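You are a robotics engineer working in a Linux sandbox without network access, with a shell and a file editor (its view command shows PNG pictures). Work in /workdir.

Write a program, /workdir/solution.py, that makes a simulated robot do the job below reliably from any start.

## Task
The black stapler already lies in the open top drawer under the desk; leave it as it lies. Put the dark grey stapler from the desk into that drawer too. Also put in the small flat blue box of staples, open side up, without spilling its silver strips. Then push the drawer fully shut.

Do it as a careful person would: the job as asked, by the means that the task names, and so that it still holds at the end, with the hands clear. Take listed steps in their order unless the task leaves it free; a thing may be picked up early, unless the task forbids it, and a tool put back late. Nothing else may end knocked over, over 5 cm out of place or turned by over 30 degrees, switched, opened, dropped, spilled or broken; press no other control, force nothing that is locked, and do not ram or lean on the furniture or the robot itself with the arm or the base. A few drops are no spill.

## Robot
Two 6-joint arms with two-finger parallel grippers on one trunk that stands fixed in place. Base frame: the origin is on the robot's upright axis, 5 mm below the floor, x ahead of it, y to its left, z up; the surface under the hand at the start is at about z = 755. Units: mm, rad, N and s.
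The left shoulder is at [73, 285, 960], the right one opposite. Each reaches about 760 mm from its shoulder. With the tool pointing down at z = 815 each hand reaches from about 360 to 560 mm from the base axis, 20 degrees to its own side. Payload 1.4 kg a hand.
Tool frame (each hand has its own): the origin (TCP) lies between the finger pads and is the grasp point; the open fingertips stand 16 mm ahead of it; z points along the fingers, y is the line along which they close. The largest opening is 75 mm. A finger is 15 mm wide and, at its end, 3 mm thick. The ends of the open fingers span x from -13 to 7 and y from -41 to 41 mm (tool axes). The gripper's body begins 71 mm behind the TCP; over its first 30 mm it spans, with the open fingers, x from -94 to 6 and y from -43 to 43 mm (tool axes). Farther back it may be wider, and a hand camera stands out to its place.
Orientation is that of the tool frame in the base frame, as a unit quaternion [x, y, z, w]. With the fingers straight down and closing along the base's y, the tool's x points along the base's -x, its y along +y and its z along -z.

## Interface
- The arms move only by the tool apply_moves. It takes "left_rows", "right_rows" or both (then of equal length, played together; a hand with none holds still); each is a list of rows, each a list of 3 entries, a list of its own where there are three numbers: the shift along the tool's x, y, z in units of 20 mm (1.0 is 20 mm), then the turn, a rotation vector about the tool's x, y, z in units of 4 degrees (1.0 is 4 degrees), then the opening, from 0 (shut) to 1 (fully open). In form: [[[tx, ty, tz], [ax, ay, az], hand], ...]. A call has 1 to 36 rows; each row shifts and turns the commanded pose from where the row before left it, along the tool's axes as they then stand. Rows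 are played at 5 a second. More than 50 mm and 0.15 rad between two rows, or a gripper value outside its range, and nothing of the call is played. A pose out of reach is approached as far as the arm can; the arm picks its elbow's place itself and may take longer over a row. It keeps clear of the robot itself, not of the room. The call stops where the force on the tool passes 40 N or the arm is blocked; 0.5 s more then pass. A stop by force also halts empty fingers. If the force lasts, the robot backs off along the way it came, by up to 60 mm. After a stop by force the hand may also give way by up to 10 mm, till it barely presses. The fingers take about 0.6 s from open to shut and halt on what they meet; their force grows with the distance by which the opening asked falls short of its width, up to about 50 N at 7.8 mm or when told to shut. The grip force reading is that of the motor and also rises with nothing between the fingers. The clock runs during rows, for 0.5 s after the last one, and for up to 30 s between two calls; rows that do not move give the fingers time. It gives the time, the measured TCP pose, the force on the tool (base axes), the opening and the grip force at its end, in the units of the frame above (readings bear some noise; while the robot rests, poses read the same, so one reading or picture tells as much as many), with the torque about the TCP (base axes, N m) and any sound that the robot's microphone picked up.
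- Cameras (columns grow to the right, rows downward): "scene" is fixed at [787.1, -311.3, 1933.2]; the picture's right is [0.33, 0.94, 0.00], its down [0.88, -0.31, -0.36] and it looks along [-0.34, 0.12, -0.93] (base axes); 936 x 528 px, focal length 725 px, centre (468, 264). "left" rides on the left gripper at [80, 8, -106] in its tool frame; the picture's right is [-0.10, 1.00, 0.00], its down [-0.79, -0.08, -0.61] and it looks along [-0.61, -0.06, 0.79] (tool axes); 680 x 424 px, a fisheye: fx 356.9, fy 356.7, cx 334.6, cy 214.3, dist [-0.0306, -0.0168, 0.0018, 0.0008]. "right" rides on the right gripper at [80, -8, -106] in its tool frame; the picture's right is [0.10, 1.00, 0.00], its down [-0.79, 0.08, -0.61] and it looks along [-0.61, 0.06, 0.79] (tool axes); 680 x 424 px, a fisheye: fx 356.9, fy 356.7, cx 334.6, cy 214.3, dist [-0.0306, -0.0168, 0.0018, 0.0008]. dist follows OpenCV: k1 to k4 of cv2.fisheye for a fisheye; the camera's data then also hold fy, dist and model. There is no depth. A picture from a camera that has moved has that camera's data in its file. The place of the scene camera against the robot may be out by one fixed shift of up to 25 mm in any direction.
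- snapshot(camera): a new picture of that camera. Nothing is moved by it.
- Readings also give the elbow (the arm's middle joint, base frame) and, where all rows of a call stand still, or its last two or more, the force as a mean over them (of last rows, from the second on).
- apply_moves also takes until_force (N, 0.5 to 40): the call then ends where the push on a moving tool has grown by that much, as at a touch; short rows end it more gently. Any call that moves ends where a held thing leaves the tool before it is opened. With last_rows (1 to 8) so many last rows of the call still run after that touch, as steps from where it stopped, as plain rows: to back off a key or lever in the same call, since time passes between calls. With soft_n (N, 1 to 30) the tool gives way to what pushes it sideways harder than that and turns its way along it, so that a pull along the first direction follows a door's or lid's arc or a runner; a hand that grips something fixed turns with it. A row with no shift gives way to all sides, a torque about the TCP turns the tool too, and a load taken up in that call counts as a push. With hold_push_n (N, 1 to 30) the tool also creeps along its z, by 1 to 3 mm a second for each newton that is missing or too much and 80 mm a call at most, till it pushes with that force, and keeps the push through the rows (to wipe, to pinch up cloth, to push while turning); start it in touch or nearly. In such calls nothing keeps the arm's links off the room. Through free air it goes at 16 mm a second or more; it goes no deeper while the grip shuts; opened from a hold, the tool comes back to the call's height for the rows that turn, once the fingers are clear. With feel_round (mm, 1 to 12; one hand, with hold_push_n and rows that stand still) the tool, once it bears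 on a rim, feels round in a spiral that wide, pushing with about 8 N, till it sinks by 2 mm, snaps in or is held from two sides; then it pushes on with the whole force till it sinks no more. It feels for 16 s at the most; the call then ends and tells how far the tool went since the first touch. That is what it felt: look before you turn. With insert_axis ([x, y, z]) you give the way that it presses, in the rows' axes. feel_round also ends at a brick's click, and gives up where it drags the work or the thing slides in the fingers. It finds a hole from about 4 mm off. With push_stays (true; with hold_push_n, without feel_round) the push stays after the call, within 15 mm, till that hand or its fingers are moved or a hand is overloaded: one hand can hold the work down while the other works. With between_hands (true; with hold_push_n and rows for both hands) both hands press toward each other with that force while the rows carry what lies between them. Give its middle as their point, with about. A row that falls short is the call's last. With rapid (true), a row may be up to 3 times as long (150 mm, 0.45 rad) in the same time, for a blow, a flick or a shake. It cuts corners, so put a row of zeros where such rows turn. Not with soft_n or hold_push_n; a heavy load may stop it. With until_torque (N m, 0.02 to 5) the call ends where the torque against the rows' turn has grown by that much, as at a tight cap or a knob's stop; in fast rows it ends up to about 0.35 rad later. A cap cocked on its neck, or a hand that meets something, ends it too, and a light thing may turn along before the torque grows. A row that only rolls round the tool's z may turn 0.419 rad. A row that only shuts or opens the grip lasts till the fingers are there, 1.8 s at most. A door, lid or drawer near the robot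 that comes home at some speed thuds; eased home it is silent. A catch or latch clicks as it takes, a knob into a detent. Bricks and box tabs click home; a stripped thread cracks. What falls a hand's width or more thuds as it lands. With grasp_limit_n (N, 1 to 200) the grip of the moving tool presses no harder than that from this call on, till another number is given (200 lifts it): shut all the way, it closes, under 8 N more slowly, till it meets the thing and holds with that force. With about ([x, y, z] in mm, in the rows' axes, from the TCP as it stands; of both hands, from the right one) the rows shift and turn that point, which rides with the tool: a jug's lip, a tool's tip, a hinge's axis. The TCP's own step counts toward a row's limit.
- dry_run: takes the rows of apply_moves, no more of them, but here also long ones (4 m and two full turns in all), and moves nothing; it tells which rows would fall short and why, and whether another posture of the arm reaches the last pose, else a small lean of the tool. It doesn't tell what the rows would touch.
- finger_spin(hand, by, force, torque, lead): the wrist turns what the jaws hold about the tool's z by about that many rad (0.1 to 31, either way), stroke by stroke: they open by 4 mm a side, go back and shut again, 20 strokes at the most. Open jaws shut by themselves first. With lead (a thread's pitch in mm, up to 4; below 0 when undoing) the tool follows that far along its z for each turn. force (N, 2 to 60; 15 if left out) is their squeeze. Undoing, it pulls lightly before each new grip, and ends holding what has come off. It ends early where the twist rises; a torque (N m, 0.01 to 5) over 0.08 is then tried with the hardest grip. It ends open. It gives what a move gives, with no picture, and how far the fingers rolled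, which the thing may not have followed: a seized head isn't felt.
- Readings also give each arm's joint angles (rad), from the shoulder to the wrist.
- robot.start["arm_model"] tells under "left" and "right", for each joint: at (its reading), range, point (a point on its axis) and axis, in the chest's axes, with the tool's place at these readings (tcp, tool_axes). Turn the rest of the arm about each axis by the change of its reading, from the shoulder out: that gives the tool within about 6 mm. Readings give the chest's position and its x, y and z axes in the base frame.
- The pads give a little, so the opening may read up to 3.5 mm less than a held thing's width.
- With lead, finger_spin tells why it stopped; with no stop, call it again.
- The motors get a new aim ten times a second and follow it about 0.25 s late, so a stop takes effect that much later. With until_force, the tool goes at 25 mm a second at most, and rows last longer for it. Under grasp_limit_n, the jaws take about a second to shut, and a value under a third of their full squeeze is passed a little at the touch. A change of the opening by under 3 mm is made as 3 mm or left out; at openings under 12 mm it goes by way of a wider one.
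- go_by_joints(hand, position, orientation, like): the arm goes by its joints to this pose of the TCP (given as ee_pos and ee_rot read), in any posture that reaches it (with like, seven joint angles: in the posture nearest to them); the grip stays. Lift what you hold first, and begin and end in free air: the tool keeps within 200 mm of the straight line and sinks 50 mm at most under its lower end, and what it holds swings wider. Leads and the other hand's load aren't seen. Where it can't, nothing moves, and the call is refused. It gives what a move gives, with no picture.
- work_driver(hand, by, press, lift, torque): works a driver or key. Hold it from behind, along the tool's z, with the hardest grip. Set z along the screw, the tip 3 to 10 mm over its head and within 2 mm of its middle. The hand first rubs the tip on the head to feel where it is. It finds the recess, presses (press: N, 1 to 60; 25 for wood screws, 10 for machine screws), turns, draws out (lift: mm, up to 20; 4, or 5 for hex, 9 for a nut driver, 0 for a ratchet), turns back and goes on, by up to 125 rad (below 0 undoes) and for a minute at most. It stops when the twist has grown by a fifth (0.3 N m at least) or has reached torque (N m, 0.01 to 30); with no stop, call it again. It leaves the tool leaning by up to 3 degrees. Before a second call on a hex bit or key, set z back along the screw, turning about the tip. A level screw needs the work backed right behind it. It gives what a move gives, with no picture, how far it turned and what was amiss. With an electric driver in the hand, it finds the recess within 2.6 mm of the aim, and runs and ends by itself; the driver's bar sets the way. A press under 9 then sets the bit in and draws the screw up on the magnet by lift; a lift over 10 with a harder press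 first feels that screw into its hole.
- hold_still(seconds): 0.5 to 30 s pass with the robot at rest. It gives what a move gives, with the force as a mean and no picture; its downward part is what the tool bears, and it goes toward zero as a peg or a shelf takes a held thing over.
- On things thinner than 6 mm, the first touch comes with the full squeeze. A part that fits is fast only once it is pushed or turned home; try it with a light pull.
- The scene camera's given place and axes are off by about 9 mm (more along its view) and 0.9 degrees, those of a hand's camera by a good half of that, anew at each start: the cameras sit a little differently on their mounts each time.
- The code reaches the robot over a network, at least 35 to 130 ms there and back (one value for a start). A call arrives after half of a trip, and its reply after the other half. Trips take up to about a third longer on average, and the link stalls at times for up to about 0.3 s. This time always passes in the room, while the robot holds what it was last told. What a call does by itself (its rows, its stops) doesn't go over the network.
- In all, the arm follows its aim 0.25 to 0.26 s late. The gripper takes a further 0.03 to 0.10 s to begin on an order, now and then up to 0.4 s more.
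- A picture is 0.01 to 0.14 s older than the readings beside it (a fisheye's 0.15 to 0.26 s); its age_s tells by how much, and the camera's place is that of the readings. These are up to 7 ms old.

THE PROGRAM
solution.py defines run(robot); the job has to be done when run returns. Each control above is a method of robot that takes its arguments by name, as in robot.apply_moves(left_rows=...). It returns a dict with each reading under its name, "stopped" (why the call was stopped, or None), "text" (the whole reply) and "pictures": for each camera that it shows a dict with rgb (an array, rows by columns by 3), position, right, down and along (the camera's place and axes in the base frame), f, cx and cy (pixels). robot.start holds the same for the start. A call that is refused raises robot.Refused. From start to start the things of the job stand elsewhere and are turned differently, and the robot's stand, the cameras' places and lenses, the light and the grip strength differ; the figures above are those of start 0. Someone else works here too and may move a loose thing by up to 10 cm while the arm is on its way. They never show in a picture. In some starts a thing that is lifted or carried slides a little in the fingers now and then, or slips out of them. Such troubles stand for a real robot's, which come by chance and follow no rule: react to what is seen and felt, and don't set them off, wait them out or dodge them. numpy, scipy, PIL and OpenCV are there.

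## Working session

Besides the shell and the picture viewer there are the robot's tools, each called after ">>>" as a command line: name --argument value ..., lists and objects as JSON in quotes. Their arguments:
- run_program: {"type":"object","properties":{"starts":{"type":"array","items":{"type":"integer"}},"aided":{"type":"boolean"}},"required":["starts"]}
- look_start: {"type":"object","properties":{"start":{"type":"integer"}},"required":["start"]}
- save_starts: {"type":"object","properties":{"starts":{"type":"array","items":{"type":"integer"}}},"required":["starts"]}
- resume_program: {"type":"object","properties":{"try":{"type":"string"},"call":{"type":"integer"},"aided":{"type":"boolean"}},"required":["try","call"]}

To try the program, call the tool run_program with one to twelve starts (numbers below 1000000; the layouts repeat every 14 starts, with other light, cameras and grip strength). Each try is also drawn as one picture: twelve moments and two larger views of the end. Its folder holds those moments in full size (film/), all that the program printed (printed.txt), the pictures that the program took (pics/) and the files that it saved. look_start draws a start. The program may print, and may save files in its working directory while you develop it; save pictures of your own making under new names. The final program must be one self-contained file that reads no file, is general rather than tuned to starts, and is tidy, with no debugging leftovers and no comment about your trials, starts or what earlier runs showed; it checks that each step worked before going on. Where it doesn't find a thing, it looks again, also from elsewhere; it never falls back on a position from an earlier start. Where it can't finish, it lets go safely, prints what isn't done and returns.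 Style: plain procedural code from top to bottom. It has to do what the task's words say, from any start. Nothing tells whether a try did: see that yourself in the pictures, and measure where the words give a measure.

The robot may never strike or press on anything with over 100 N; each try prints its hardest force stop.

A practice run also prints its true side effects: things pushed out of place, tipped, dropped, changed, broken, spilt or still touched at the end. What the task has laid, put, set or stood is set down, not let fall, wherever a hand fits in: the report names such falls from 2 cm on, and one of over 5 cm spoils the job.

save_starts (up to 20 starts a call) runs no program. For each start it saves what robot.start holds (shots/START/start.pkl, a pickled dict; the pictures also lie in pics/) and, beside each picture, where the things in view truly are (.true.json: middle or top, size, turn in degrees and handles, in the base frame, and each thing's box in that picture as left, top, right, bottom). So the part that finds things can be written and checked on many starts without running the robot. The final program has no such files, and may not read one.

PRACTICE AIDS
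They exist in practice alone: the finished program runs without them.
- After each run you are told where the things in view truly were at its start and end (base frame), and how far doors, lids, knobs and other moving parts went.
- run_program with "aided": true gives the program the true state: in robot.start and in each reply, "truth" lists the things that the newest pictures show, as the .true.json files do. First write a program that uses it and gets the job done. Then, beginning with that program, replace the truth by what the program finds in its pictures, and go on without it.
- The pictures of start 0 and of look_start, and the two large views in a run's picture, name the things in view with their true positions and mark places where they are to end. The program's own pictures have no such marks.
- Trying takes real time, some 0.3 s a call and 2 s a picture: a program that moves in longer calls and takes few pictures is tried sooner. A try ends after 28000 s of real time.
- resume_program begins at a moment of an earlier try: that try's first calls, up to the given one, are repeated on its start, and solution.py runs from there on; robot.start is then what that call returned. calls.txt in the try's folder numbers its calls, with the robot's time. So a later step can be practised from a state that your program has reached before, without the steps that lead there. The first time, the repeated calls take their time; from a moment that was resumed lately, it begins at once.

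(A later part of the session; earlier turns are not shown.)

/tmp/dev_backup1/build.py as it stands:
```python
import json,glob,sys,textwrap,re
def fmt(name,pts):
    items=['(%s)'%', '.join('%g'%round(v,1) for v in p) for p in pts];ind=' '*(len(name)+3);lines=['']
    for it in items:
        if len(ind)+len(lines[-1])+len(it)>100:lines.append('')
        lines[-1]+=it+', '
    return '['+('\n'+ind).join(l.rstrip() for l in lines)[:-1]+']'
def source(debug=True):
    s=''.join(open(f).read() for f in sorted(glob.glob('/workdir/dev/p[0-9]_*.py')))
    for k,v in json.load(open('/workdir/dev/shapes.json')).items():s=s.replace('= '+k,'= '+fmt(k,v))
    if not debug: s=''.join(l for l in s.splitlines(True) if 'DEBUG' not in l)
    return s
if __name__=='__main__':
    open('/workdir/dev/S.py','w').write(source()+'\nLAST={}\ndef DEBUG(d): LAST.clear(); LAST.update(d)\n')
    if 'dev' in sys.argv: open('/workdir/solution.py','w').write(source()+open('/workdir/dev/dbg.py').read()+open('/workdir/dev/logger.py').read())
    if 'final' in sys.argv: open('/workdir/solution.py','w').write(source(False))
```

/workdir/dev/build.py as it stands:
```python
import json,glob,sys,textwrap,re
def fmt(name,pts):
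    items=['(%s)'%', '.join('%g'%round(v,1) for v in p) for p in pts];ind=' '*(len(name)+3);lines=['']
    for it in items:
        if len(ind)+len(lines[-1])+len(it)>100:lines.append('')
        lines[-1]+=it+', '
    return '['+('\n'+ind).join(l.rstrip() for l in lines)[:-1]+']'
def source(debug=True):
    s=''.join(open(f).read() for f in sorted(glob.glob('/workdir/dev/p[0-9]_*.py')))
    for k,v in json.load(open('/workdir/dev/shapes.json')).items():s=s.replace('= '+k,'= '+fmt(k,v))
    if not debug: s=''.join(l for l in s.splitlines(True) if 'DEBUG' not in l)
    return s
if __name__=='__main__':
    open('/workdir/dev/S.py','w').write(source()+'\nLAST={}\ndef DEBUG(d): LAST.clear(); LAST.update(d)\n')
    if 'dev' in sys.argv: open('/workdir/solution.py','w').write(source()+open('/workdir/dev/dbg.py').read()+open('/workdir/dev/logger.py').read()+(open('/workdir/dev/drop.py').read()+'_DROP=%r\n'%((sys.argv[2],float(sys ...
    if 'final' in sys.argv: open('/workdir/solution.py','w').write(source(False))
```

View /workdir/dev/inside_021.png

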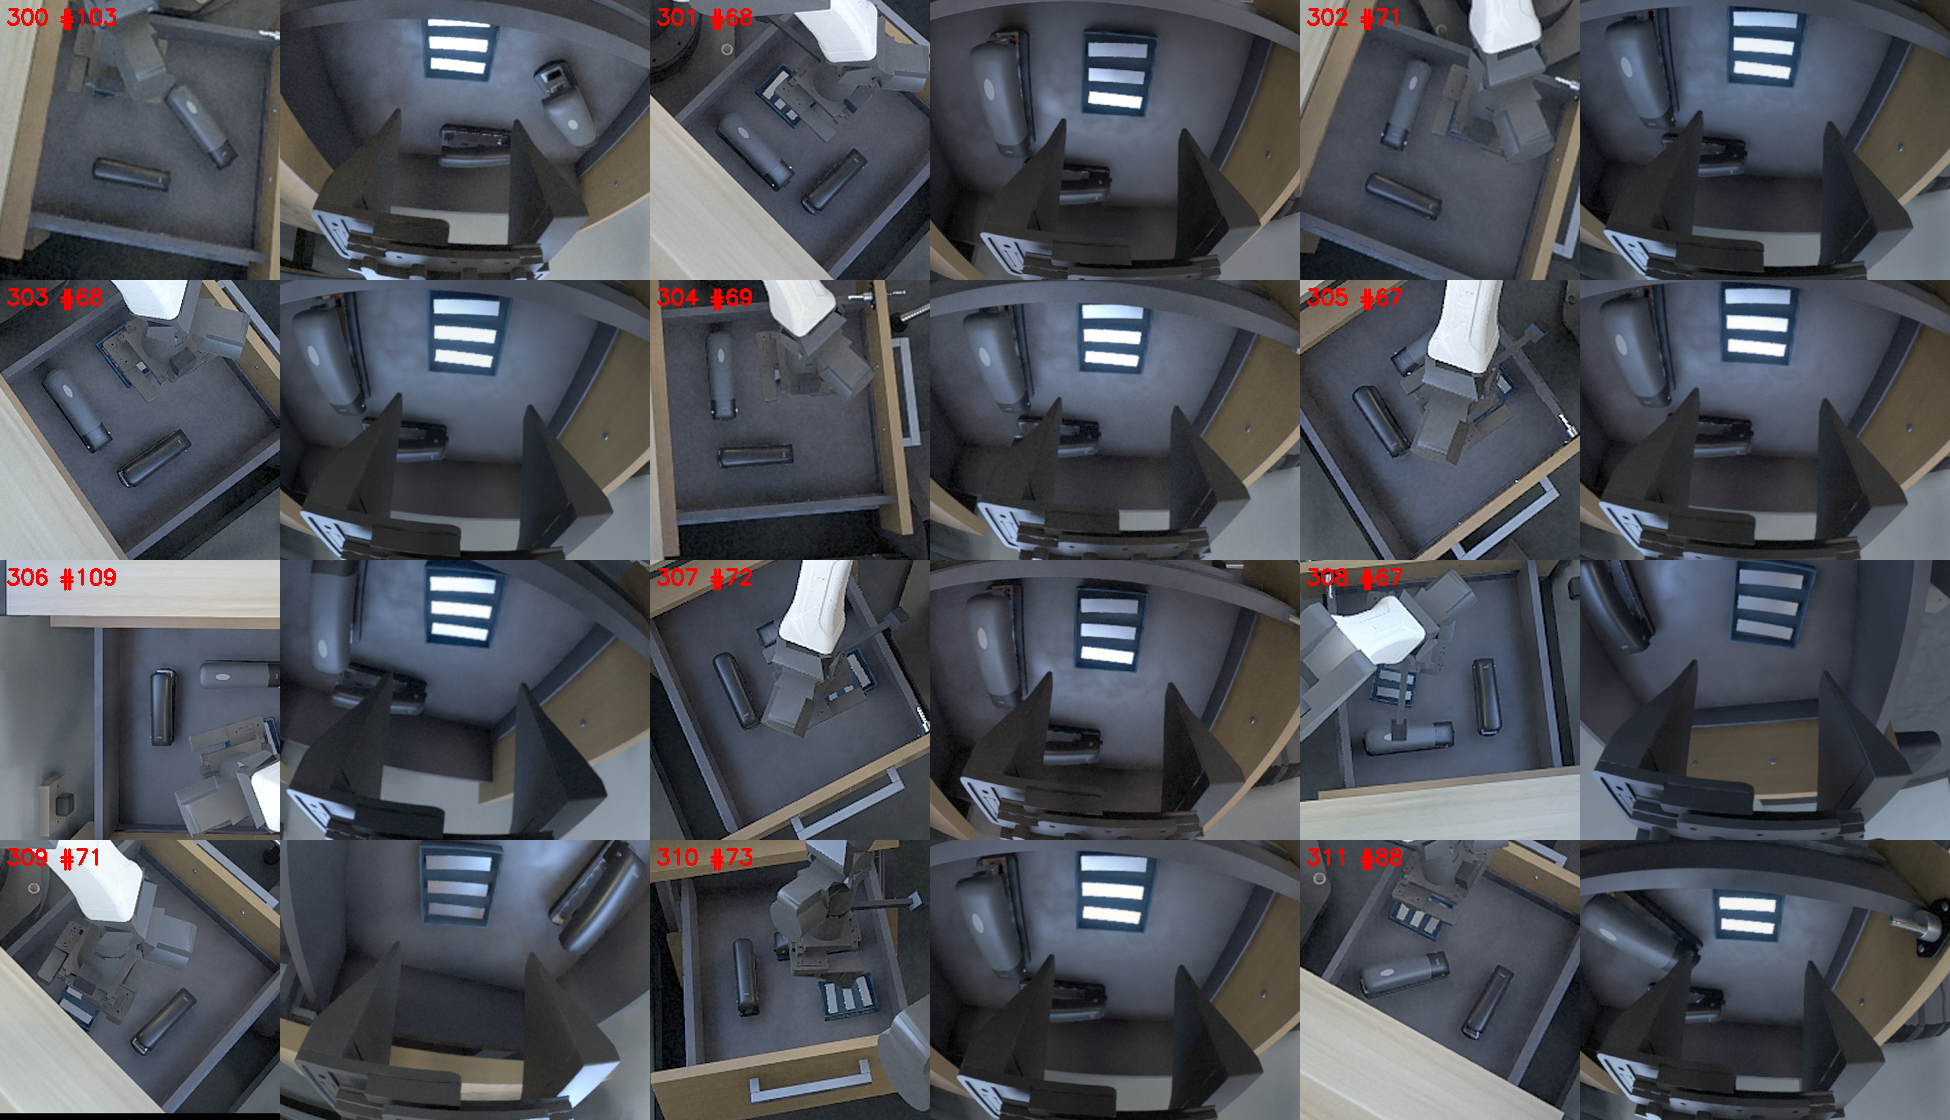

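```bash
cd /workdir/dev; for s in 305 309 311 306; do echo == $s; grep snapshot ../runs/021_start$s/calls.txt | awk '{print $1}' > /tmp/a; ls ../runs/021_start$s/pics/*.png | tail -n +4 | sed 's/.*\///; s/.png//' > /tmp/b; paste -d: /tmp/a /tmp/b | tr '\n' ' '; echo; done; sed -n 68,163p ../runs/021_start305/calls.txt | cut -c1-80 | awk '{printf "%s:%s%s ", $1,$2,($4=="snapshot"?"S":"")}'
```

```text
== 305
1:001_right 2:002_left 3:003_scene 4:004_scene 5:005_scene 8:009_right 10:012_right 12:014_right 21:025_right 23:028_right 25:030_right 32:039_right 36:044_right 38:047_right 40:049_right 42:051_right 50:061_right 53:065_right 55:067_right 62:076_right 66:081_right 67:082_scene 68:083_right 71:087_left 84:103_left 85:104_scene 88:108_right 123:147_right 124:148_scene 126:150_right 161:188_right 162:189_scene 
== 309
1:001_right 2:002_left 3:003_scene 4:004_scene 5:005_scene 8:009_right 10:012_right 12:014_right 22:026_right 26:031_right 28:034_right 36:043_right 40:048_right 42:051_right 44:053_right 46:055_right 54:065_right 57:069_right 59:071_right 66:079_right 70:084_right 71:086_scene 72:087_right 75:091_left 83:101_left 84:102_scene 87:106_right 97:117_right 98:118_scene 
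== 311
1:001_right 2:002_left 3:003_scene 4:004_scene 5:005_scene 8:009_right 10:012_right 12:014_right 21:025_right 26:031_scene 27:032_right 29:036_right 31:038_right 33:040_right 43:053_right 45:056_right 47:058_right 54:066_right 58:071_right 60:074_right 62:076_right 64:078_right 72:088_right 74:091_right 76:093_right 83:101_right 87:106_right 88:107_scene 89:108_right 90:109_left 92:112_scene 93:113_scene 95:115_left 103:124_left 104:125_scene 107:129_right 117:140_right 118:141_scene 
== 306
1:001_right 2:002_left 3:003_scene 4:004_right 5:005_left 6:006_scene 7:007_scene 10:011_right 12:014_right 14:016_right 23:027_right 28:033_scene 29:034_right 31:038_right 33:040_right 35:042_right 47:057_scene 48:058_right 50:062_right 52:064_right 54:066_right 63:077_right 67:082_right 69:085_right 75:092_right 79:096_right 81:099_right 83:101_right 85:103_right 93:112_right 95:115_right 97:117_right 104:125_right 108:129_right 109:130_scene 110:131_right 113:135_left 121:144_left 122:145_scene 124:147_left 134:158_left 135:159_scene 
68:106.4S 69:112.9 70:118.6 71:118.7S 72:120.5 73:122.3 74:124.0 75:125.8 76:127.7 77:129.4 78:130.7 79:131.7 80:132.7 81:133.7 82:134.7 83:136.5 84:136.6S 85:137.2S 86:143.9 87:150.0 88:150.1S 89:151.8 90:152.8 91:153.8 92:154.7 93:155.7 94:156.9 95:157.9 96:158.9 97:159.9 98:160.9 99:161.9 100:162.9 101:163.9 102:164.9 103:165.9 104:166.9 105:167.9 106:168.9 107:169.9 108:170.8 109:171.8 110:172.8 111:173.8 112:174.8 113:175.8 114:176.8 115:177.8 116:178.8 117:179.8 118:180.8 119:181.8 120:182.8 121:183.8 122:187.4 123:187.4S 124:188.0S 125:190.2 126:190.3S 127:191.9 128:193.0 129:194.0 130:195.0 131:196.0 132:197.0 133:198.0 134:199.0 135:200.0 136:201.0 137:201.9 138:202.9 139:203.9 140:204.9 141:205.9 142:206.9 143:207.9 144:208.9 145:209.9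 146:210.9 147:211.9 148:212.9 149:213.9 150:214.9 151:215.8 152:216.8 153:217.8 154:218.8 155:219.8 156:220.8 157:221.8 158:222.8 159:223.8 160:227.4 161:227.5S 162:228.1S 163:234.1 
```

```bash
cd /workdir/dev; python3 - <<'E'
import cv2,numpy as np
def t(s,n):
    im=cv2.resize(cv2.imread('../runs/021_start%d/pics/%s.png'%(s,n)),(620,370),interpolation=cv2.INTER_AREA)
    im=(255*(im/255)**0.7).astype('u1');cv2.putText(im,'%d %s'%(s,n),(6,24),0,.7,(0,0,255),2);return im
R=[[(305,'104_scene'),(305,'108_right'),(305,'147_right')],[(305,'148_scene'),(305,'188_right'),(305,'189_scene')],[(309,'048_right'),(309,'091_left'),(311,'031_scene')],[(306,'033_scene'),(306,'042_right'),(306,'057_scene')]]
cv2.imwrite('v2.png',np.vstack([np.hstack([t(*a) for a in r]) for r in R]))
E
python3 build.py dev
```

```text
(no output)
```

View /workdir/dev/v2.png

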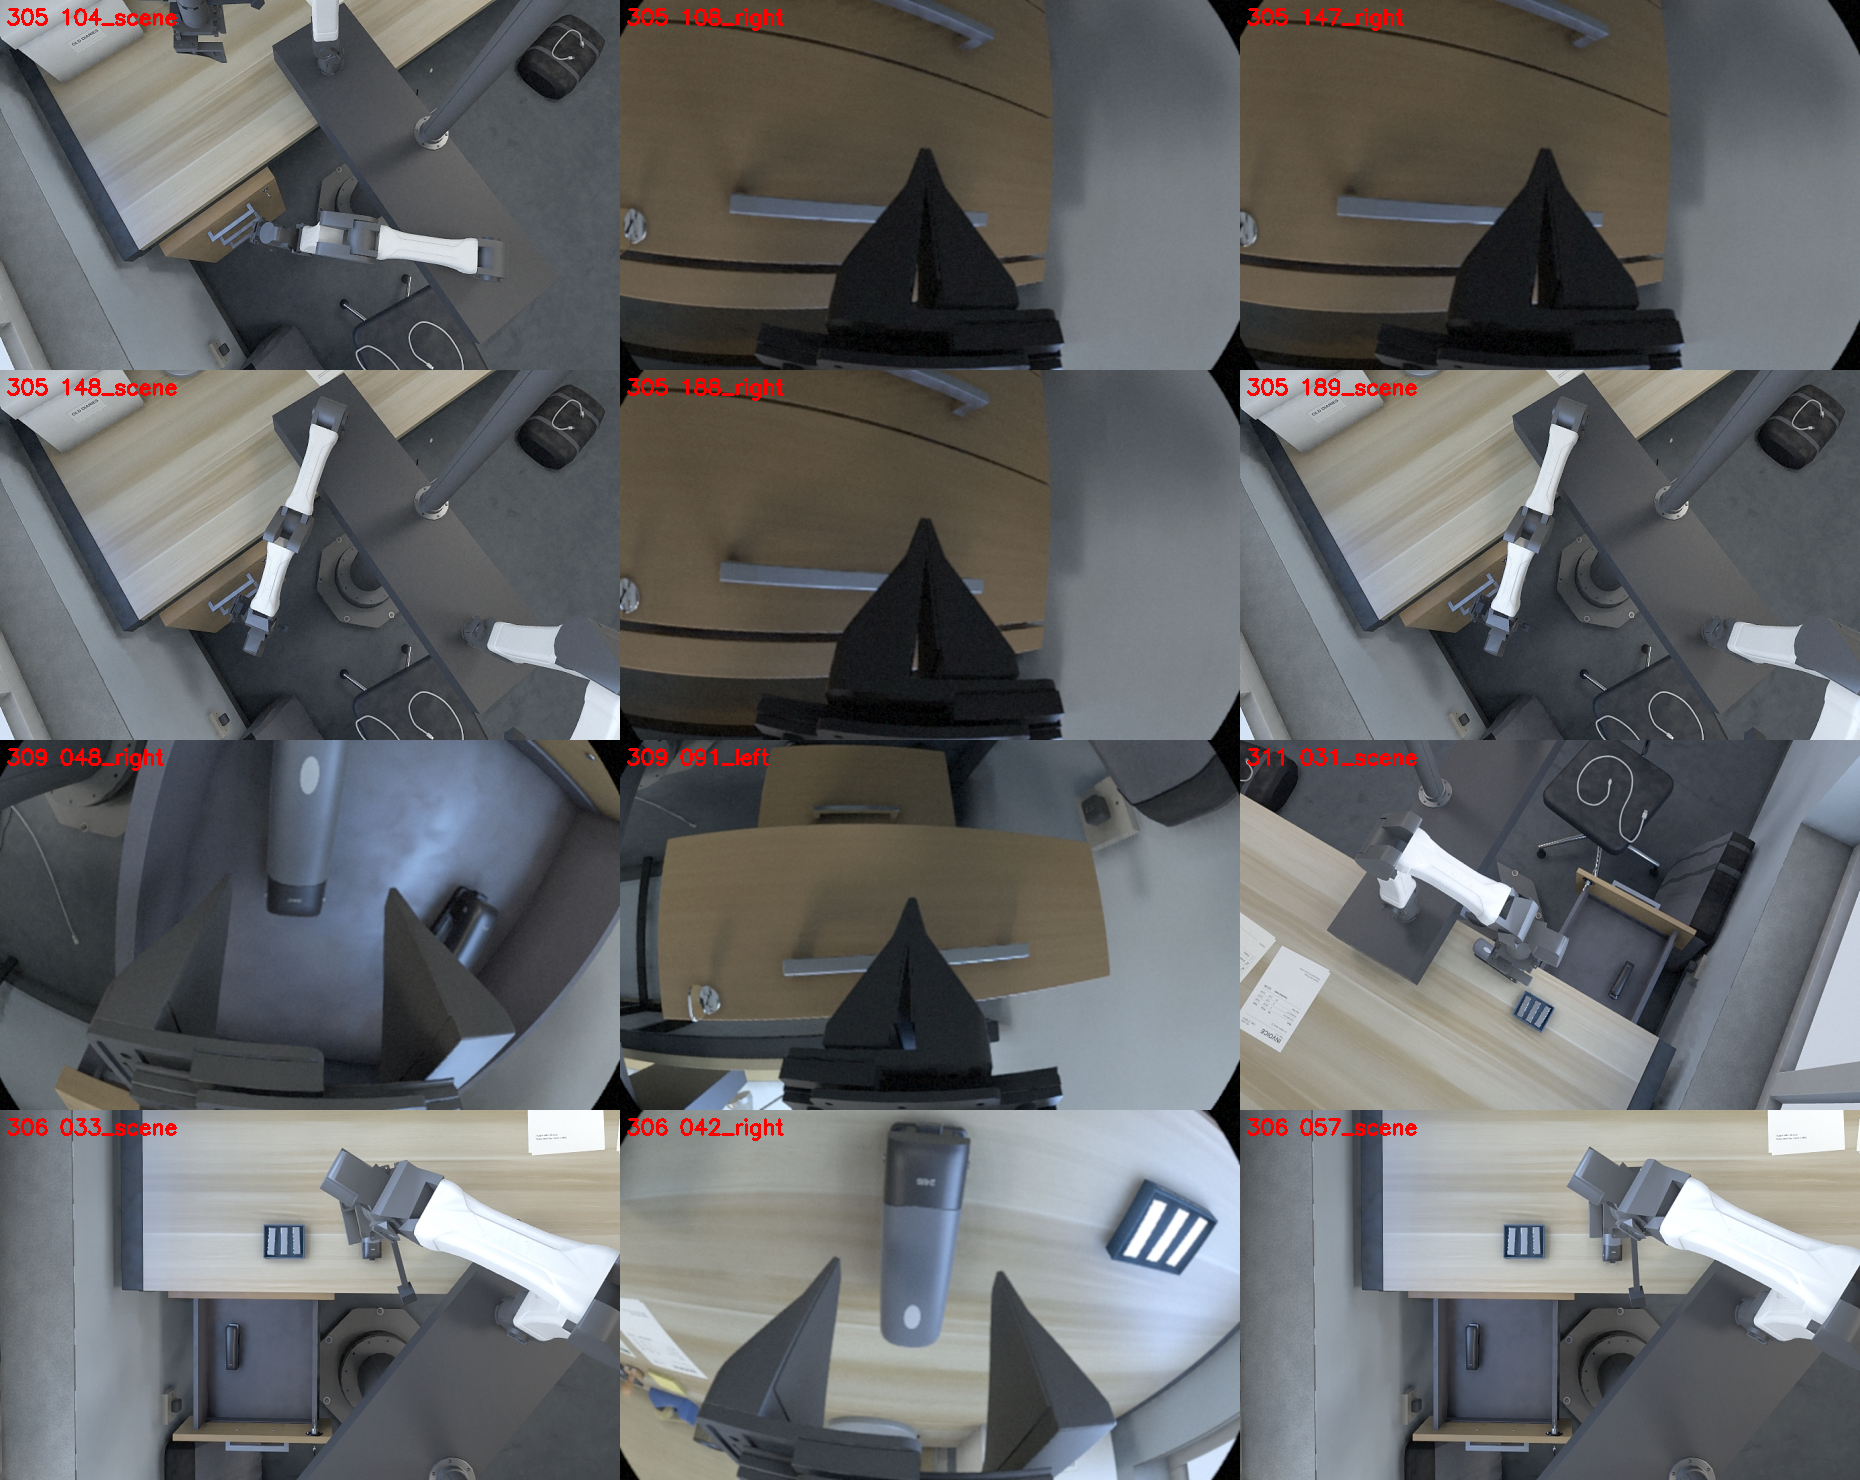

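>>> run_program --starts '[305]' --aided true

```text
start 305: the program ran to its end; ended at 147 s after 88 calls; force stops 0; side effects: none; picture: runs/022_start305/film.png
truly, at the start (base frame, mm): grey stapler middle [281.0, -301.0, 770.0], turned 140.0 degrees; top desk drawer top [524.0, -42.0, 474.0], turned -178.0 degrees; staple box middle [445.0, -310.0, 761.0], turned -178.0 degrees; top drawer middle [525.0, -28.0, 500.0], slid to 341.0 (shut 0.0, open 350.0); grey stapler lever middle [276.0, -307.0, 798.0], turned to -0.0 degrees (shut 0.0, open 10.0); grey stapler release button middle [326.0, -247.0, 769.0], slid to -0.0 (shut 0.0, open 3.0); staple strip middle [419.0, -313.0, 761.0], turned -175.0 degrees; staple strip middle [445.0, -311.0, 761.0], turned -178.0 degrees; staple strip middle [471.0, -309.0, 761.0], turned 179.0 degrees; drawer key middle [365.0, 136.0, 583.0], turned to 0.0 degrees (shut 0.0, open 90.0)
truly, at the end (base frame, mm): top drawer middle [537.0, -369.0, 500.0], slid to -0.0 (shut 0.0, open 350.0); desk lamp middle [154.0, -846.0, 982.0], turned -88.0 degrees
truly, parts that move: top drawer slides from 0 (shut) to 350 (open) mm: 341 at the start, -0 to 341 on the way, -0 at the end; grey stapler lever turns from 0 (shut) to 10 (open) degrees: -0 at the start, -0 to -0 on the way, -0 at the end; grey stapler release button slides from 0 (shut) to 3 (open) mm: -0 at the start, -0 to -0 on the way, -0 at the end; drawer key turns from 0 (shut) to 90 (open) degrees: 0 at the start, 0 to 0 on the way, 0 at the end; grey stapler tray slides from 0 (shut) to 82 (open) mm: 0.2 at the start, 0 to 0.2 on the way, 0 at the end; black stapler lever turns from 0 (shut) to 12 (open) degrees: -0 at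 the start, -0 to -0 on the way, -0 at the end; middle drawer slides from 0 (shut) to 350 (open) mm: 0 at the start, 0 to 0 on the way, 0 at the end; lock bar slides from 0 (shut) to 6 (open) mm: -0 at the start, -0 to -0 on the way, -0 at the end
Done: both things are in the drawer and it is shut. | cpu 31 s
```

```bash
cd /workdir/dev; sed -n '/PUSH/,$p' ../runs/022_start305/out.txt | cut -c1-130 | head -75; grep -n "DRAWER_TRAVEL\|SLID" p2_shapes.py p3_vision.py p4_find.py
```

```text
70 PUSH left [-55.0, 238.0, 64.0, -50.0, 55.0, 0.0] 341.0 risk 28
71 travel right [-248.4, -383.9, 485.9, -31.1, 5.7, 0.0] err [2.5, 1.6, 0.1, 0.2, -0.3, 0.3] gap 74.7 F [-4.2, 2.9, -3.6]
72 travel left [-55.0, 283.5, 64.0, -50.0, 55.0, 0.0] err [-1.0, -2.6, -3.1, -0.9, 0.1, -0.2] gap 0.0 F [-1.6, 1.7, 4.1]
73 look left q 0.76 slid -0.1 []
74   steer [3.1, 3.1, 1.5, 0.2, 0.2, 0.6] was [-10.3, -30.7, 16.8]
74  push [-59.4, 253.9, 62.5, -50.2, 54.8, -0.6] F 0.8
75   steer [9.0, -3.5, 3.8, -1.1, 1.4, 0.2] was [-29.3, -36.6, 40.0]
75  push [-58.0, 202.6, 60.2, -48.9, 53.6, -0.2] F 4.0
76   steer [2.9, 2.1, 3.7, 0.1, 0.9, 0.1] was [-34.0, -45.0, 42.2]
76  push [-58.5, 134.3, 60.3, -50.1, 54.1, -0.1] F 2.5
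77   steer [2.0, 2.5, 3.4, 0.3, 0.3, 0.4] was [-30.7, -38.7, 38.4]
77  push [-58.2, 73.5, 60.6, -50.3, 54.7, -0.4] F 3.8
78   steer [4.7, 1.3, 3.0, 0.4, 1.6, 0.2] was [-29.7, -37.3, 38.9]
78  push [-59.1, 16.3, 61.0, -50.4, 53.4, -0.2] F 5.5
79   steer [2.8, 3.0, 3.4, 0.7, 0.4, 0.4] was [-31.4, -38.8, 40.9]
79  push [-59.1, -46.3, 60.6, -50.7, 54.6, -0.4] F 7.1
80   steer [3.8, 2.5, 3.1, 0.3, 0.9, -0.0] was [-18.3, -18.6, 21.9]
80  push [-59.3, -77.7, 60.9, -50.3, 54.1, 0.0] F 10.0
80  push [-59.3, -77.7, 60.9, -50.3, 54.1, 0.0] F 10.0
81  push [-59.5, -82.8, 60.4, -50.5, 54.2, 0.1] F 10.5
82  push [-58.5, -88.2, 61.0, -50.5, 54.3, -0.1] F 9.2
  [call 83] heard click
83  push [-51.1, -101.2, 71.5, -50.2, 56.6, -0.1] F 3.4
86 look left q 0.68 slid 335.8 []
     TRUE grey stapler [-57.0, -404.0, 16.0, 180.0, 0.0]
     TRUE staple box [-80.0, -301.0, 7.0, -177.0, 0.0]
     TRUE black stapler [74.0, -352.0, 16.0, -91.0, 0.0]
87 look scene q 0.86 slid 340.8 []
88 travel left [-213.6, 495.9, 486.2, 26.5, 5.7, 0.0] err [1.6, 1.5, -0.4, 0.0, 0.1, -0.2] gap 0.0 F [-0.5, -1.6, -0.8]
Done: both things are in the drawer and it is shut.
p2_shapes.py:28:DRAWER_TRAVEL = 341.0
p3_vision.py:6:DESK_PLACE, SLID, SCENE_MOUNT = slice(0, 4), 4, slice(5, 11)
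p3_vision.py:13:DRIFT = np.r_[FIRST_DOUBT[:SLID] / 100, 1, FIRST_DOUBT[SLID + 1:] / 100]
p3_vision.py:174:    views, frames, hand = [desk, desk @ shift(y=-state[SLID])], {"desk": desk}, shot["camera"]
p3_vision.py:294:    for k in np.concatenate([index[:SLID + 1], index[STATE_SIZE:]] + [index[part] for part in own]):
```

```bash
cd /workdir/dev; sed -n 1,110p p3_vision.py; sed -n 160,345p p3_vision.py; cat u.py | head -30
```

```text
# ---------------------------------------------------------------- calibration

# One vector holds all that the pictures calibrate; these are its parts.
DESK_PLACE, SLID, SCENE_MOUNT = slice(0, 4), 4, slice(5, 11)
ARM_PART = {hand: {"joints": slice(at, at + 6), "sag": slice(at + 6, at + 9),
                   "root": slice(at + 9, at + 12), "mount": slice(at + 12, at + 18)}
            for hand, at in (("right", 11), ("left", 29))}
ARM_DOUBT = np.r_[np.radians([0.7, 1, 1, 3.5, 2.5, 2.5, 0.06, 0.08, 0.4]), 7, 7, 7,
                  3.5, 3.5, 6, np.radians([0.4] * 3)]
FIRST_DOUBT = np.r_[30, 30, 12, 0.06, 8, 15, 15, 18, np.radians([0.8] * 3), ARM_DOUBT, ARM_DOUBT]
DRIFT = np.r_[FIRST_DOUBT[:SLID] / 100, 1, FIRST_DOUBT[SLID + 1:] / 100]
USUAL_SAG = np.radians([0.08, 0.03, 0.4])
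JOINT_PLAY = np.radians([0.1, 0.12, 0.12, 0.25, 0.25, 0.25])
USUAL_FLOOR_HEIGHT = 470.0
STATE_SIZE = len(FIRST_DOUBT)


def desk_pose(state):
    x, y, z, yaw = state[DESK_PLACE]
    return shift(x, y, z) @ turn("z", yaw)


def read_joints(reading, hand):
    return np.delete(reading[hand + "_joint angles"], 2)


def read_pose(reading, hand):
    return make_pose(reading[hand + "_ee_pos"], Rotation.from_quat(reading[hand + "_ee_rot"]))


def joint_errors(state, hand, joints):
    """How far the joints truly lie from their readings."""
    part = ARM_PART[hand]
    sag = (USUAL_SAG + state[part["sag"]]) * joint_loads(arm_frames(hand, joints))
    return state[part["joints"]] + np.r_[0, sag, 0, 0]


def arm_to_desk(job, hand, state=None):
    """From the frame in which an arm is reckoned to the desk frame. The tool's read position is
    nearly right in the posture that the arm starts in, whatever the errors of its joints."""
    state = job["state"] if state is None else state
    first = job["first joints"][hand]
    read, true = arm_frames(hand, np.array([first, first + joint_errors(state, hand, first)]))[-1]
    return invert(desk_pose(state)) @ shift(*(read[:3, 3] - true[:3, 3] + state[ARM_PART[hand]["root"]]))


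def true_frames(job, hand, joints, state=None, play=0.0):
    """The arm's frames in the desk frame, for read joint angles."""
    state = job["state"] if state is None else state
    frames = arm_frames(hand, joints + joint_errors(state, hand, joints) + play)
    return arm_to_desk(job, hand, state) @ np.array(frames)


def tool_pose(job, hand):
    """Where the tool truly is now, in the desk frame."""
    return true_frames(job, hand, read_joints(job["reading"], hand))[-1]


def pose_to_read(job, hand, pose):
    """What the tool's pose reads when it is truly at this pose of the desk frame."""
    joints, _ = solve_joints(hand, invert(arm_to_desk(job, hand)) @ pose)
    return arm_frames(hand, joints - joint_errors(job["state"], hand, joints))[-1]


# ---------------------------------------------------------------- pictures

def make_shot(camera, picture, reading):
    """A picture with its channels, its lens and the camera's mount on the room or on the tool."""
    rgb = cv2.GaussianBlur(picture["rgb"].astype(np.float32), (0, 0), 0.8)
    axes = np.array([picture["right"], picture["down"], picture["along"]]).T
    pose = make_pose(picture["position"], Rotation.from_matrix(axes))
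    if camera != "scene":
        pose = invert(arm_frames(camera, read_joints(reading, camera))[-1]) @ pose
    red, blue = rgb[..., 0], rgb[..., 2]
    warmth = 150 * (red - blue) / (red + blue + 20)
    channels = [rgb.mean(2), 0.3 * warmth + 0.5 * (red - 0.8 * blue), red, red, warmth]
    return {"camera": camera, "reading": reading, "mount": pose, "channels": channels,
            "rgb": rgb,  # DEBUG
            "focal": np.array([picture["f"], picture.get("fy", picture["f"])]),
            "centre": np.array([picture["cx"], picture["cy"]]), "size": np.array(rgb.shape[1::-1]),
            "fisheye": picture["dist"] if picture.get("model") == "fisheye" else None}


def take_shot(job, camera):
    picture = job["robot"].snapshot(camera=camera)["pictures"][camera]
    return make_shot(camera, picture, job["reading"])


def bent_angle(shot, angle):
    return angle * np.polyval(np.r_[shot["fisheye"][::-1], 1], angle**2)


def project(shot, points):
    """Pixels of points that are given in the camera's frame."""
    if shot["fisheye"] is None:
        flat = points[..., :2] / np.maximum(points[..., 2:], 1e-3)
    else:
        angle = np.arctan2(length(points[..., :2]), points[..., 2])
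        flat = unit(points[..., :2]) * bent_angle(shot, np.minimum(angle, 1.6))[..., None]
    return flat * shot["focal"] + shot["centre"]


def sight_rays(shot, pixels):
    flat = (pixels - shot["centre"]) / shot["focal"]
    if shot["fisheye"] is None:
        return unit(np.concatenate([flat, np.ones_like(flat[..., :1])], -1))
    table = np.linspace(0, 1.6, 200)
    angle = np.interp(length(flat), bent_angle(shot, table), table)[..., None]

# ---------------------------------------------------------------- matching outlines

def bodies_in(shot, things):
    """The rigid bodies that a picture is matched against, in the order that views_of keeps."""
    hand = [] if shot["camera"] == "scene" else [FINGERS[1], FINGERS[-1], PALM]
    return [SHAPES[thing["name"]] for thing in things] + [DESK, DRAWER] + hand


def views_of(job, shot, things, values):
    """Each body's pose in the camera's frame. The values are the calibration, the play in the
    joints and, for each thing, a move from its expected pose along its own axes."""
    state, play, moves = np.split(values, [STATE_SIZE, STATE_SIZE + 6])
    desk = invert(camera_pose(job, shot, state, play))
    views, frames, hand = [desk, desk @ shift(y=-state[SLID])], {"desk": desk}, shot["camera"]
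    if hand != "scene":
        tool = frames["tool"] = invert(shot["mount"] @ from_vector(state[ARM_PART[hand]["mount"]]))
        half = shot["reading"][hand + "_finger_gap"] / 2
        views += [tool @ shift(y=half), tool @ shift(y=-half), tool]
    return np.array([frames[thing["frame"]] @ thing["pose"] @ from_vector(move)
                     for thing, move in zip(things, moves.reshape(-1, 6))] + views)


def silhouette(shot, body, view, spacing):
    """Points on a solid's outline, with their pixels and the outward directions in the picture."""
    corners = apply(view, body["points"])
    hull = ConvexHull(np.r_[corners, np.zeros((1, 3))], qhull_options="QJ")
    through_eye = (hull.simplices == len(corners)).any(1)
    start, end = corners[np.sort(hull.simplices[through_eye])[:, :2].T]
    spans = length(unit(start) - unit(end)) * shot["focal"][0] / spacing
    marks = np.arange(0.5, spans.sum())
    edge = np.searchsorted(np.cumsum(spans), marks)
    share = 1 - (np.cumsum(spans)[edge] - marks) / spans[edge]
    start, end, outward = start[edge], end[edge], hull.equations[through_eye, :3][edge]
    share = share * length(start) / (share * length(start) + (1 - share) * length(end))
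    points = start + share[:, None] * (end - start)
    pixels = project(shot, points)
    normals = unit(project(shot, points + 0.1 * unit(end - start)) - pixels)[:, ::-1] * [1, -1]
    normals *= np.sign(((project(shot, points + 0.1 * outward) - pixels) * normals).sum(1))[:, None]
    keep = in_picture(shot, pixels)
    return points[keep], pixels[keep], normals[keep]


def outline(shot, bodies, views, spacings):
    """The visible outline points of all bodies, as a table of columns."""
    solids = [(k, part) for k, body in enumerate(bodies) for part in body]
    columns = []
    for k, part in solids:
        if part["contrast"] is None:
            continue
        points, pixels, normals = silhouette(shot, part, views[k], spacings[k])
        beside = sight_rays(shot, pixels + 2 * normals)
        seen = np.ones(len(points), bool)
        for j, other in solids:
            if other is part:
                continue
            if part["group"] and part["group"] == other["group"]:
                seen &= np.isinf(ray_hits(other, views[j], beside))
            else:
                seen &= ray_hits(other, views[j], unit(points), 1.5) > length(points) - 12
        count = seen.sum()
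        columns.append((np.full(count, k), apply(invert(views[k]), points[seen]), pixels[seen],
                        normals[seen] * -part["contrast"][1], np.full(count, part["contrast"][0])))
    return dict(zip(("body", "point", "pixel", "uphill", "channel"), map(np.concatenate, zip(*columns))))


def rows_of(table, which):
    return {name: column[which] for name, column in table.items()}


def points_of(edges, views):
    return apply(views[edges["body"]], edges["point"][:, None])[:, 0]


def find_edges(shot, edges, reach):
    """How far along its normal each outline point finds an edge of the right sense, and if it does."""
    steps = np.arange(-reach - 1.5, reach + 1.6, 0.5)
    uphill = edges["uphill"][:, None, None]
    pixels = (edges["pixel"][:, None, None] + uphill * steps[:, None]
              + uphill[..., ::-1] * [1, -1] * np.array([-1.5, 0, 1.5])[:, None, None])
    profile = np.zeros((len(pixels), len(steps)))
    for k, image in enumerate(shot["channels"]):
        profile[edges["channel"] == k] = sample(image, pixels[edges["channel"] == k]).mean(1)
    rise = profile[:, 4:] - profile[:, :-4]
    rise = np.where(edges["channel"][:, None] == EITHER_WAY, abs(rise), rise)
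    before, here, after, steps = rise[:, :-2], rise[:, 1:-1], rise[:, 2:], steps[3:-3]
    peaks = np.where((here >= before) & (here >= after) & (here > 4), here, 0)
    best = np.arange(len(peaks)), np.argmax(peaks * np.exp(-0.5 * (steps / reach)**2), 1)
    fine = 0.25 * (before - after)[best] / np.minimum((before - 2 * here + after)[best], -1e-6)
    found = peaks[best] > 0
    return np.where(found, steps[best[1]] + fine, reach), found


DIRECTIONS = 12


def direction_bin(vectors):
    turns = np.arctan2(vectors[..., 1], vectors[..., 0]) / (2 * np.pi)
    return np.round(turns * DIRECTIONS).astype(int) % DIRECTIONS


def edge_distances(shot):
    """For each channel and direction, every pixel's distance to the nearest such edge."""
    if "distances" not in shot:
        maps = []
        for channel, image in enumerate(shot["channels"]):
            smooth = cv2.GaussianBlur(image, (0, 0), 1.0)
            dx, dy = cv2.Sobel(smooth, -1, 1, 0), cv2.Sobel(smooth, -1, 0, 1)
            edge = cv2.Canny(dx.astype(np.int16), dy.astype(np.int16), 18, 36, L2gradient=True) > 0
            slope = np.hypot(dx, dy)
            for angle in np.arange(DIRECTIONS) * 2 * np.pi / DIRECTIONS:
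                rise = dx * np.cos(angle) + dy * np.sin(angle)
                such = edge & ((abs(rise) if channel == EITHER_WAY else rise) > 0.88 * slope)
                maps.append(cv2.distanceTransform((~such).astype(np.uint8), cv2.DIST_L2, 3))
        shot["distances"] = np.minimum(maps, 255).astype(np.uint8)
    return shot["distances"]


def edge_support(shot, channel, uphill, pixels, slack):
    """From 1 where an edge of the right direction passes through a pixel to 0 at the slack."""
    column, row = np.moveaxis(np.clip(np.round(pixels), 0, shot["size"] - 1).astype(int), -1, 0)
    distance = edge_distances(shot)[channel * DIRECTIONS + direction_bin(uphill), row, column]
    return np.maximum(1 - distance / slack, 0) * in_picture(shot, pixels)


def linearise(job, shot, things, values, spread):
    """The outline at these values, and how its pixels move with each value."""
    views = views_of(job, shot, things, values)
    edges = outline(shot, bodies_in(shot, things), views, [5] * len(things) + [10, 7, 5, 5, 5])
    points = points_of(edges, views)
    edges = rows_of(edges, robot_hits(job, shot, views[len(things)], unit(points)) > length(points))
    index = np.arange(len(values))
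    own = [SCENE_MOUNT] if shot["camera"] == "scene" else ARM_PART[shot["camera"]].values()
    flow = np.zeros((len(edges["body"]), 2, len(values)))
    for k in np.concatenate([index[:SLID + 1], index[STATE_SIZE:]] + [index[part] for part in own]):
        step = 1e-3 * spread[k]
        moved = views_of(job, shot, things, values + step * (index == k))
        flow[..., k] = (project(shot, points_of(edges, moved)) - edges["pixel"]) / step
    return edges, flow


def rough_step(shot, edges, flow, doubt):
    """A random search, narrowing round by round, for the change that lays the outline on edges."""
    root = np.linalg.cholesky(doubt)
    _, _, modes = np.linalg.svd((flow @ root).reshape(-1, len(root)), full_matrices=False)
    basis = root @ modes[:14].T
    motion = (flow @ basis).reshape(-1, basis.shape[1])
    random = np.random.default_rng(0)
    mean, spread = np.zeros(basis.shape[1]), 1.4 * np.eye(basis.shape[1])
    for _ in range(10):
        scatter = np.sqrt(np.mean((motion @ spread * motion).sum(1)))
        if scatter < 1.5:
            break
        tries = random.multivariate_normal(mean, spread, 1000)
        pixels = edges["pixel"] + (tries @ motion.T).reshape(len(tries), -1, 2)
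        score = edge_support(shot, edges["channel"], edges["uphill"], pixels, 3 + 0.5 * scatter).mean(1)
        best = tries[np.argsort(0.002 * (tries**2).sum(1) - score)[:60]]
        mean, spread = best.mean(0), 0.9 * np.cov(best.T) + 0.1 * spread
    return basis @ mean


def match(job, shot, things=(), learn=True):
    """Fits the calibration and the things (each a name, a frame, an expected pose and its doubt)
    to a picture. Gives the share of the furniture's outline that was found, and the things with
    their fitted pose, the share of their outline that was found and how much of it is in view."""
    extra = np.concatenate([JOINT_PLAY] + [thing["doubt"] for thing in things])
    prior, doubt = np.r_[job["state"], 0 * extra], block_diag(job["doubt"], np.diag(extra**2))
    spread, belief = np.sqrt(np.diag(doubt)), np.linalg.inv(doubt)
    values = prior + rough_step(shot, *linearise(job, shot, things, prior, spread), doubt)
    for reach in (8, 5, 3, 3):
        edges, flow = linearise(job, shot, things, values, spread)
        offset, found = find_edges(shot, edges, reach)
        slope = (flow * edges["uphill"][..., None]).sum(1)
        step = np.zeros(len(values))
        for scale in np.linspace(reach / 2, max(reach / 5, 0.7), 5):
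            weight = found / (1 + ((offset - slope @ step) / scale)**2)**2 / 1.5**2
            sureness = belief + slope.T * weight @ slope
            step = np.linalg.solve(sureness, slope.T * weight @ offset - belief @ (values - prior))
        values = values + step
    on_edge = found & (abs(offset - slope @ step) < 1.5)
    furniture = np.isin(edges["body"] - len(things), (0, 1))
    quality = on_edge[furniture].sum() / max(furniture.sum(), 20)
    views, fitted = views_of(job, shot, things, values), []
    edges["pixel"] = project(shot, points_of(edges, views))
    for k, thing in enumerate(things):
        mine, move = edges["body"] == k, values[STATE_SIZE + 6:].reshape(-1, 6)[k]
import pickle,json,cv2,numpy as np
from scipy.spatial.transform import Rotation as Rot
np.set_printoptions(precision=2,suppress=True,linewidth=170)
def load(s):
    d=pickle.load(open(f'/workdir/shots/{s}/start.pkl','rb'))
    T={}
    for c in ['scene','left','right']:
        for t in json.load(open(f'/workdir/shots/{s}/pics/000_{c}.true.json'))['things']: T.setdefault(t['name'],t)
    T['start']=s
    return d,T
def Rz(a): c,s=np.cos(a),np.sin(a); return np.array([[c,-s,0],[s,c,0],[0,0,1.]])
def dframe(T):
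    if T['start']>=14:
        T0=load(T['start']%14)[1];o,y=dframe(T0);return o+np.array(T['staple box']['centre'])-T0['staple box']['centre'],y
    o=np.array(T['top desk drawer']['top']); b=np.array(T['staple box']['centre']); k=np.array(T['drawer key']['handles'][0])
    v=k-b
    yaw=np.arctan2(v[1],v[0])-np.arctan2(484,-65.5)
    return o,yaw
def grid(ims,n):
    ims=list(ims)
    while len(ims)%n: ims.append(ims[0]*0)
    return np.vstack([np.hstack(ims[i:i+n]) for i in range(0,len(ims),n)])
def gam(im,g=0.6): return (255*(im/255.)**g).astype(np.uint8)
def cam_of(p):
    return dict(R=Rot.from_matrix(np.array([p['right'],p['down'],p['along']]).T).as_matrix(),t=np.array(p['position'],float),f=p['f'],fy=p.get('fy',p['f']),cx=p['cx'],cy=p['cy'],dist=p.get('dist'))
def project(c,P):
    X=(np.asarray(P,float)-c['t'])@c['R']
    if c['dist'] is None: xy=X[...,:2]/np.maximum(X[...,2:],1)
    else:
        r=np.hypot(X[...,0],X[...,1])+1e-9; th=np.arctan2(r,X[...,2]); k=c['dist'];t2=th*th
```

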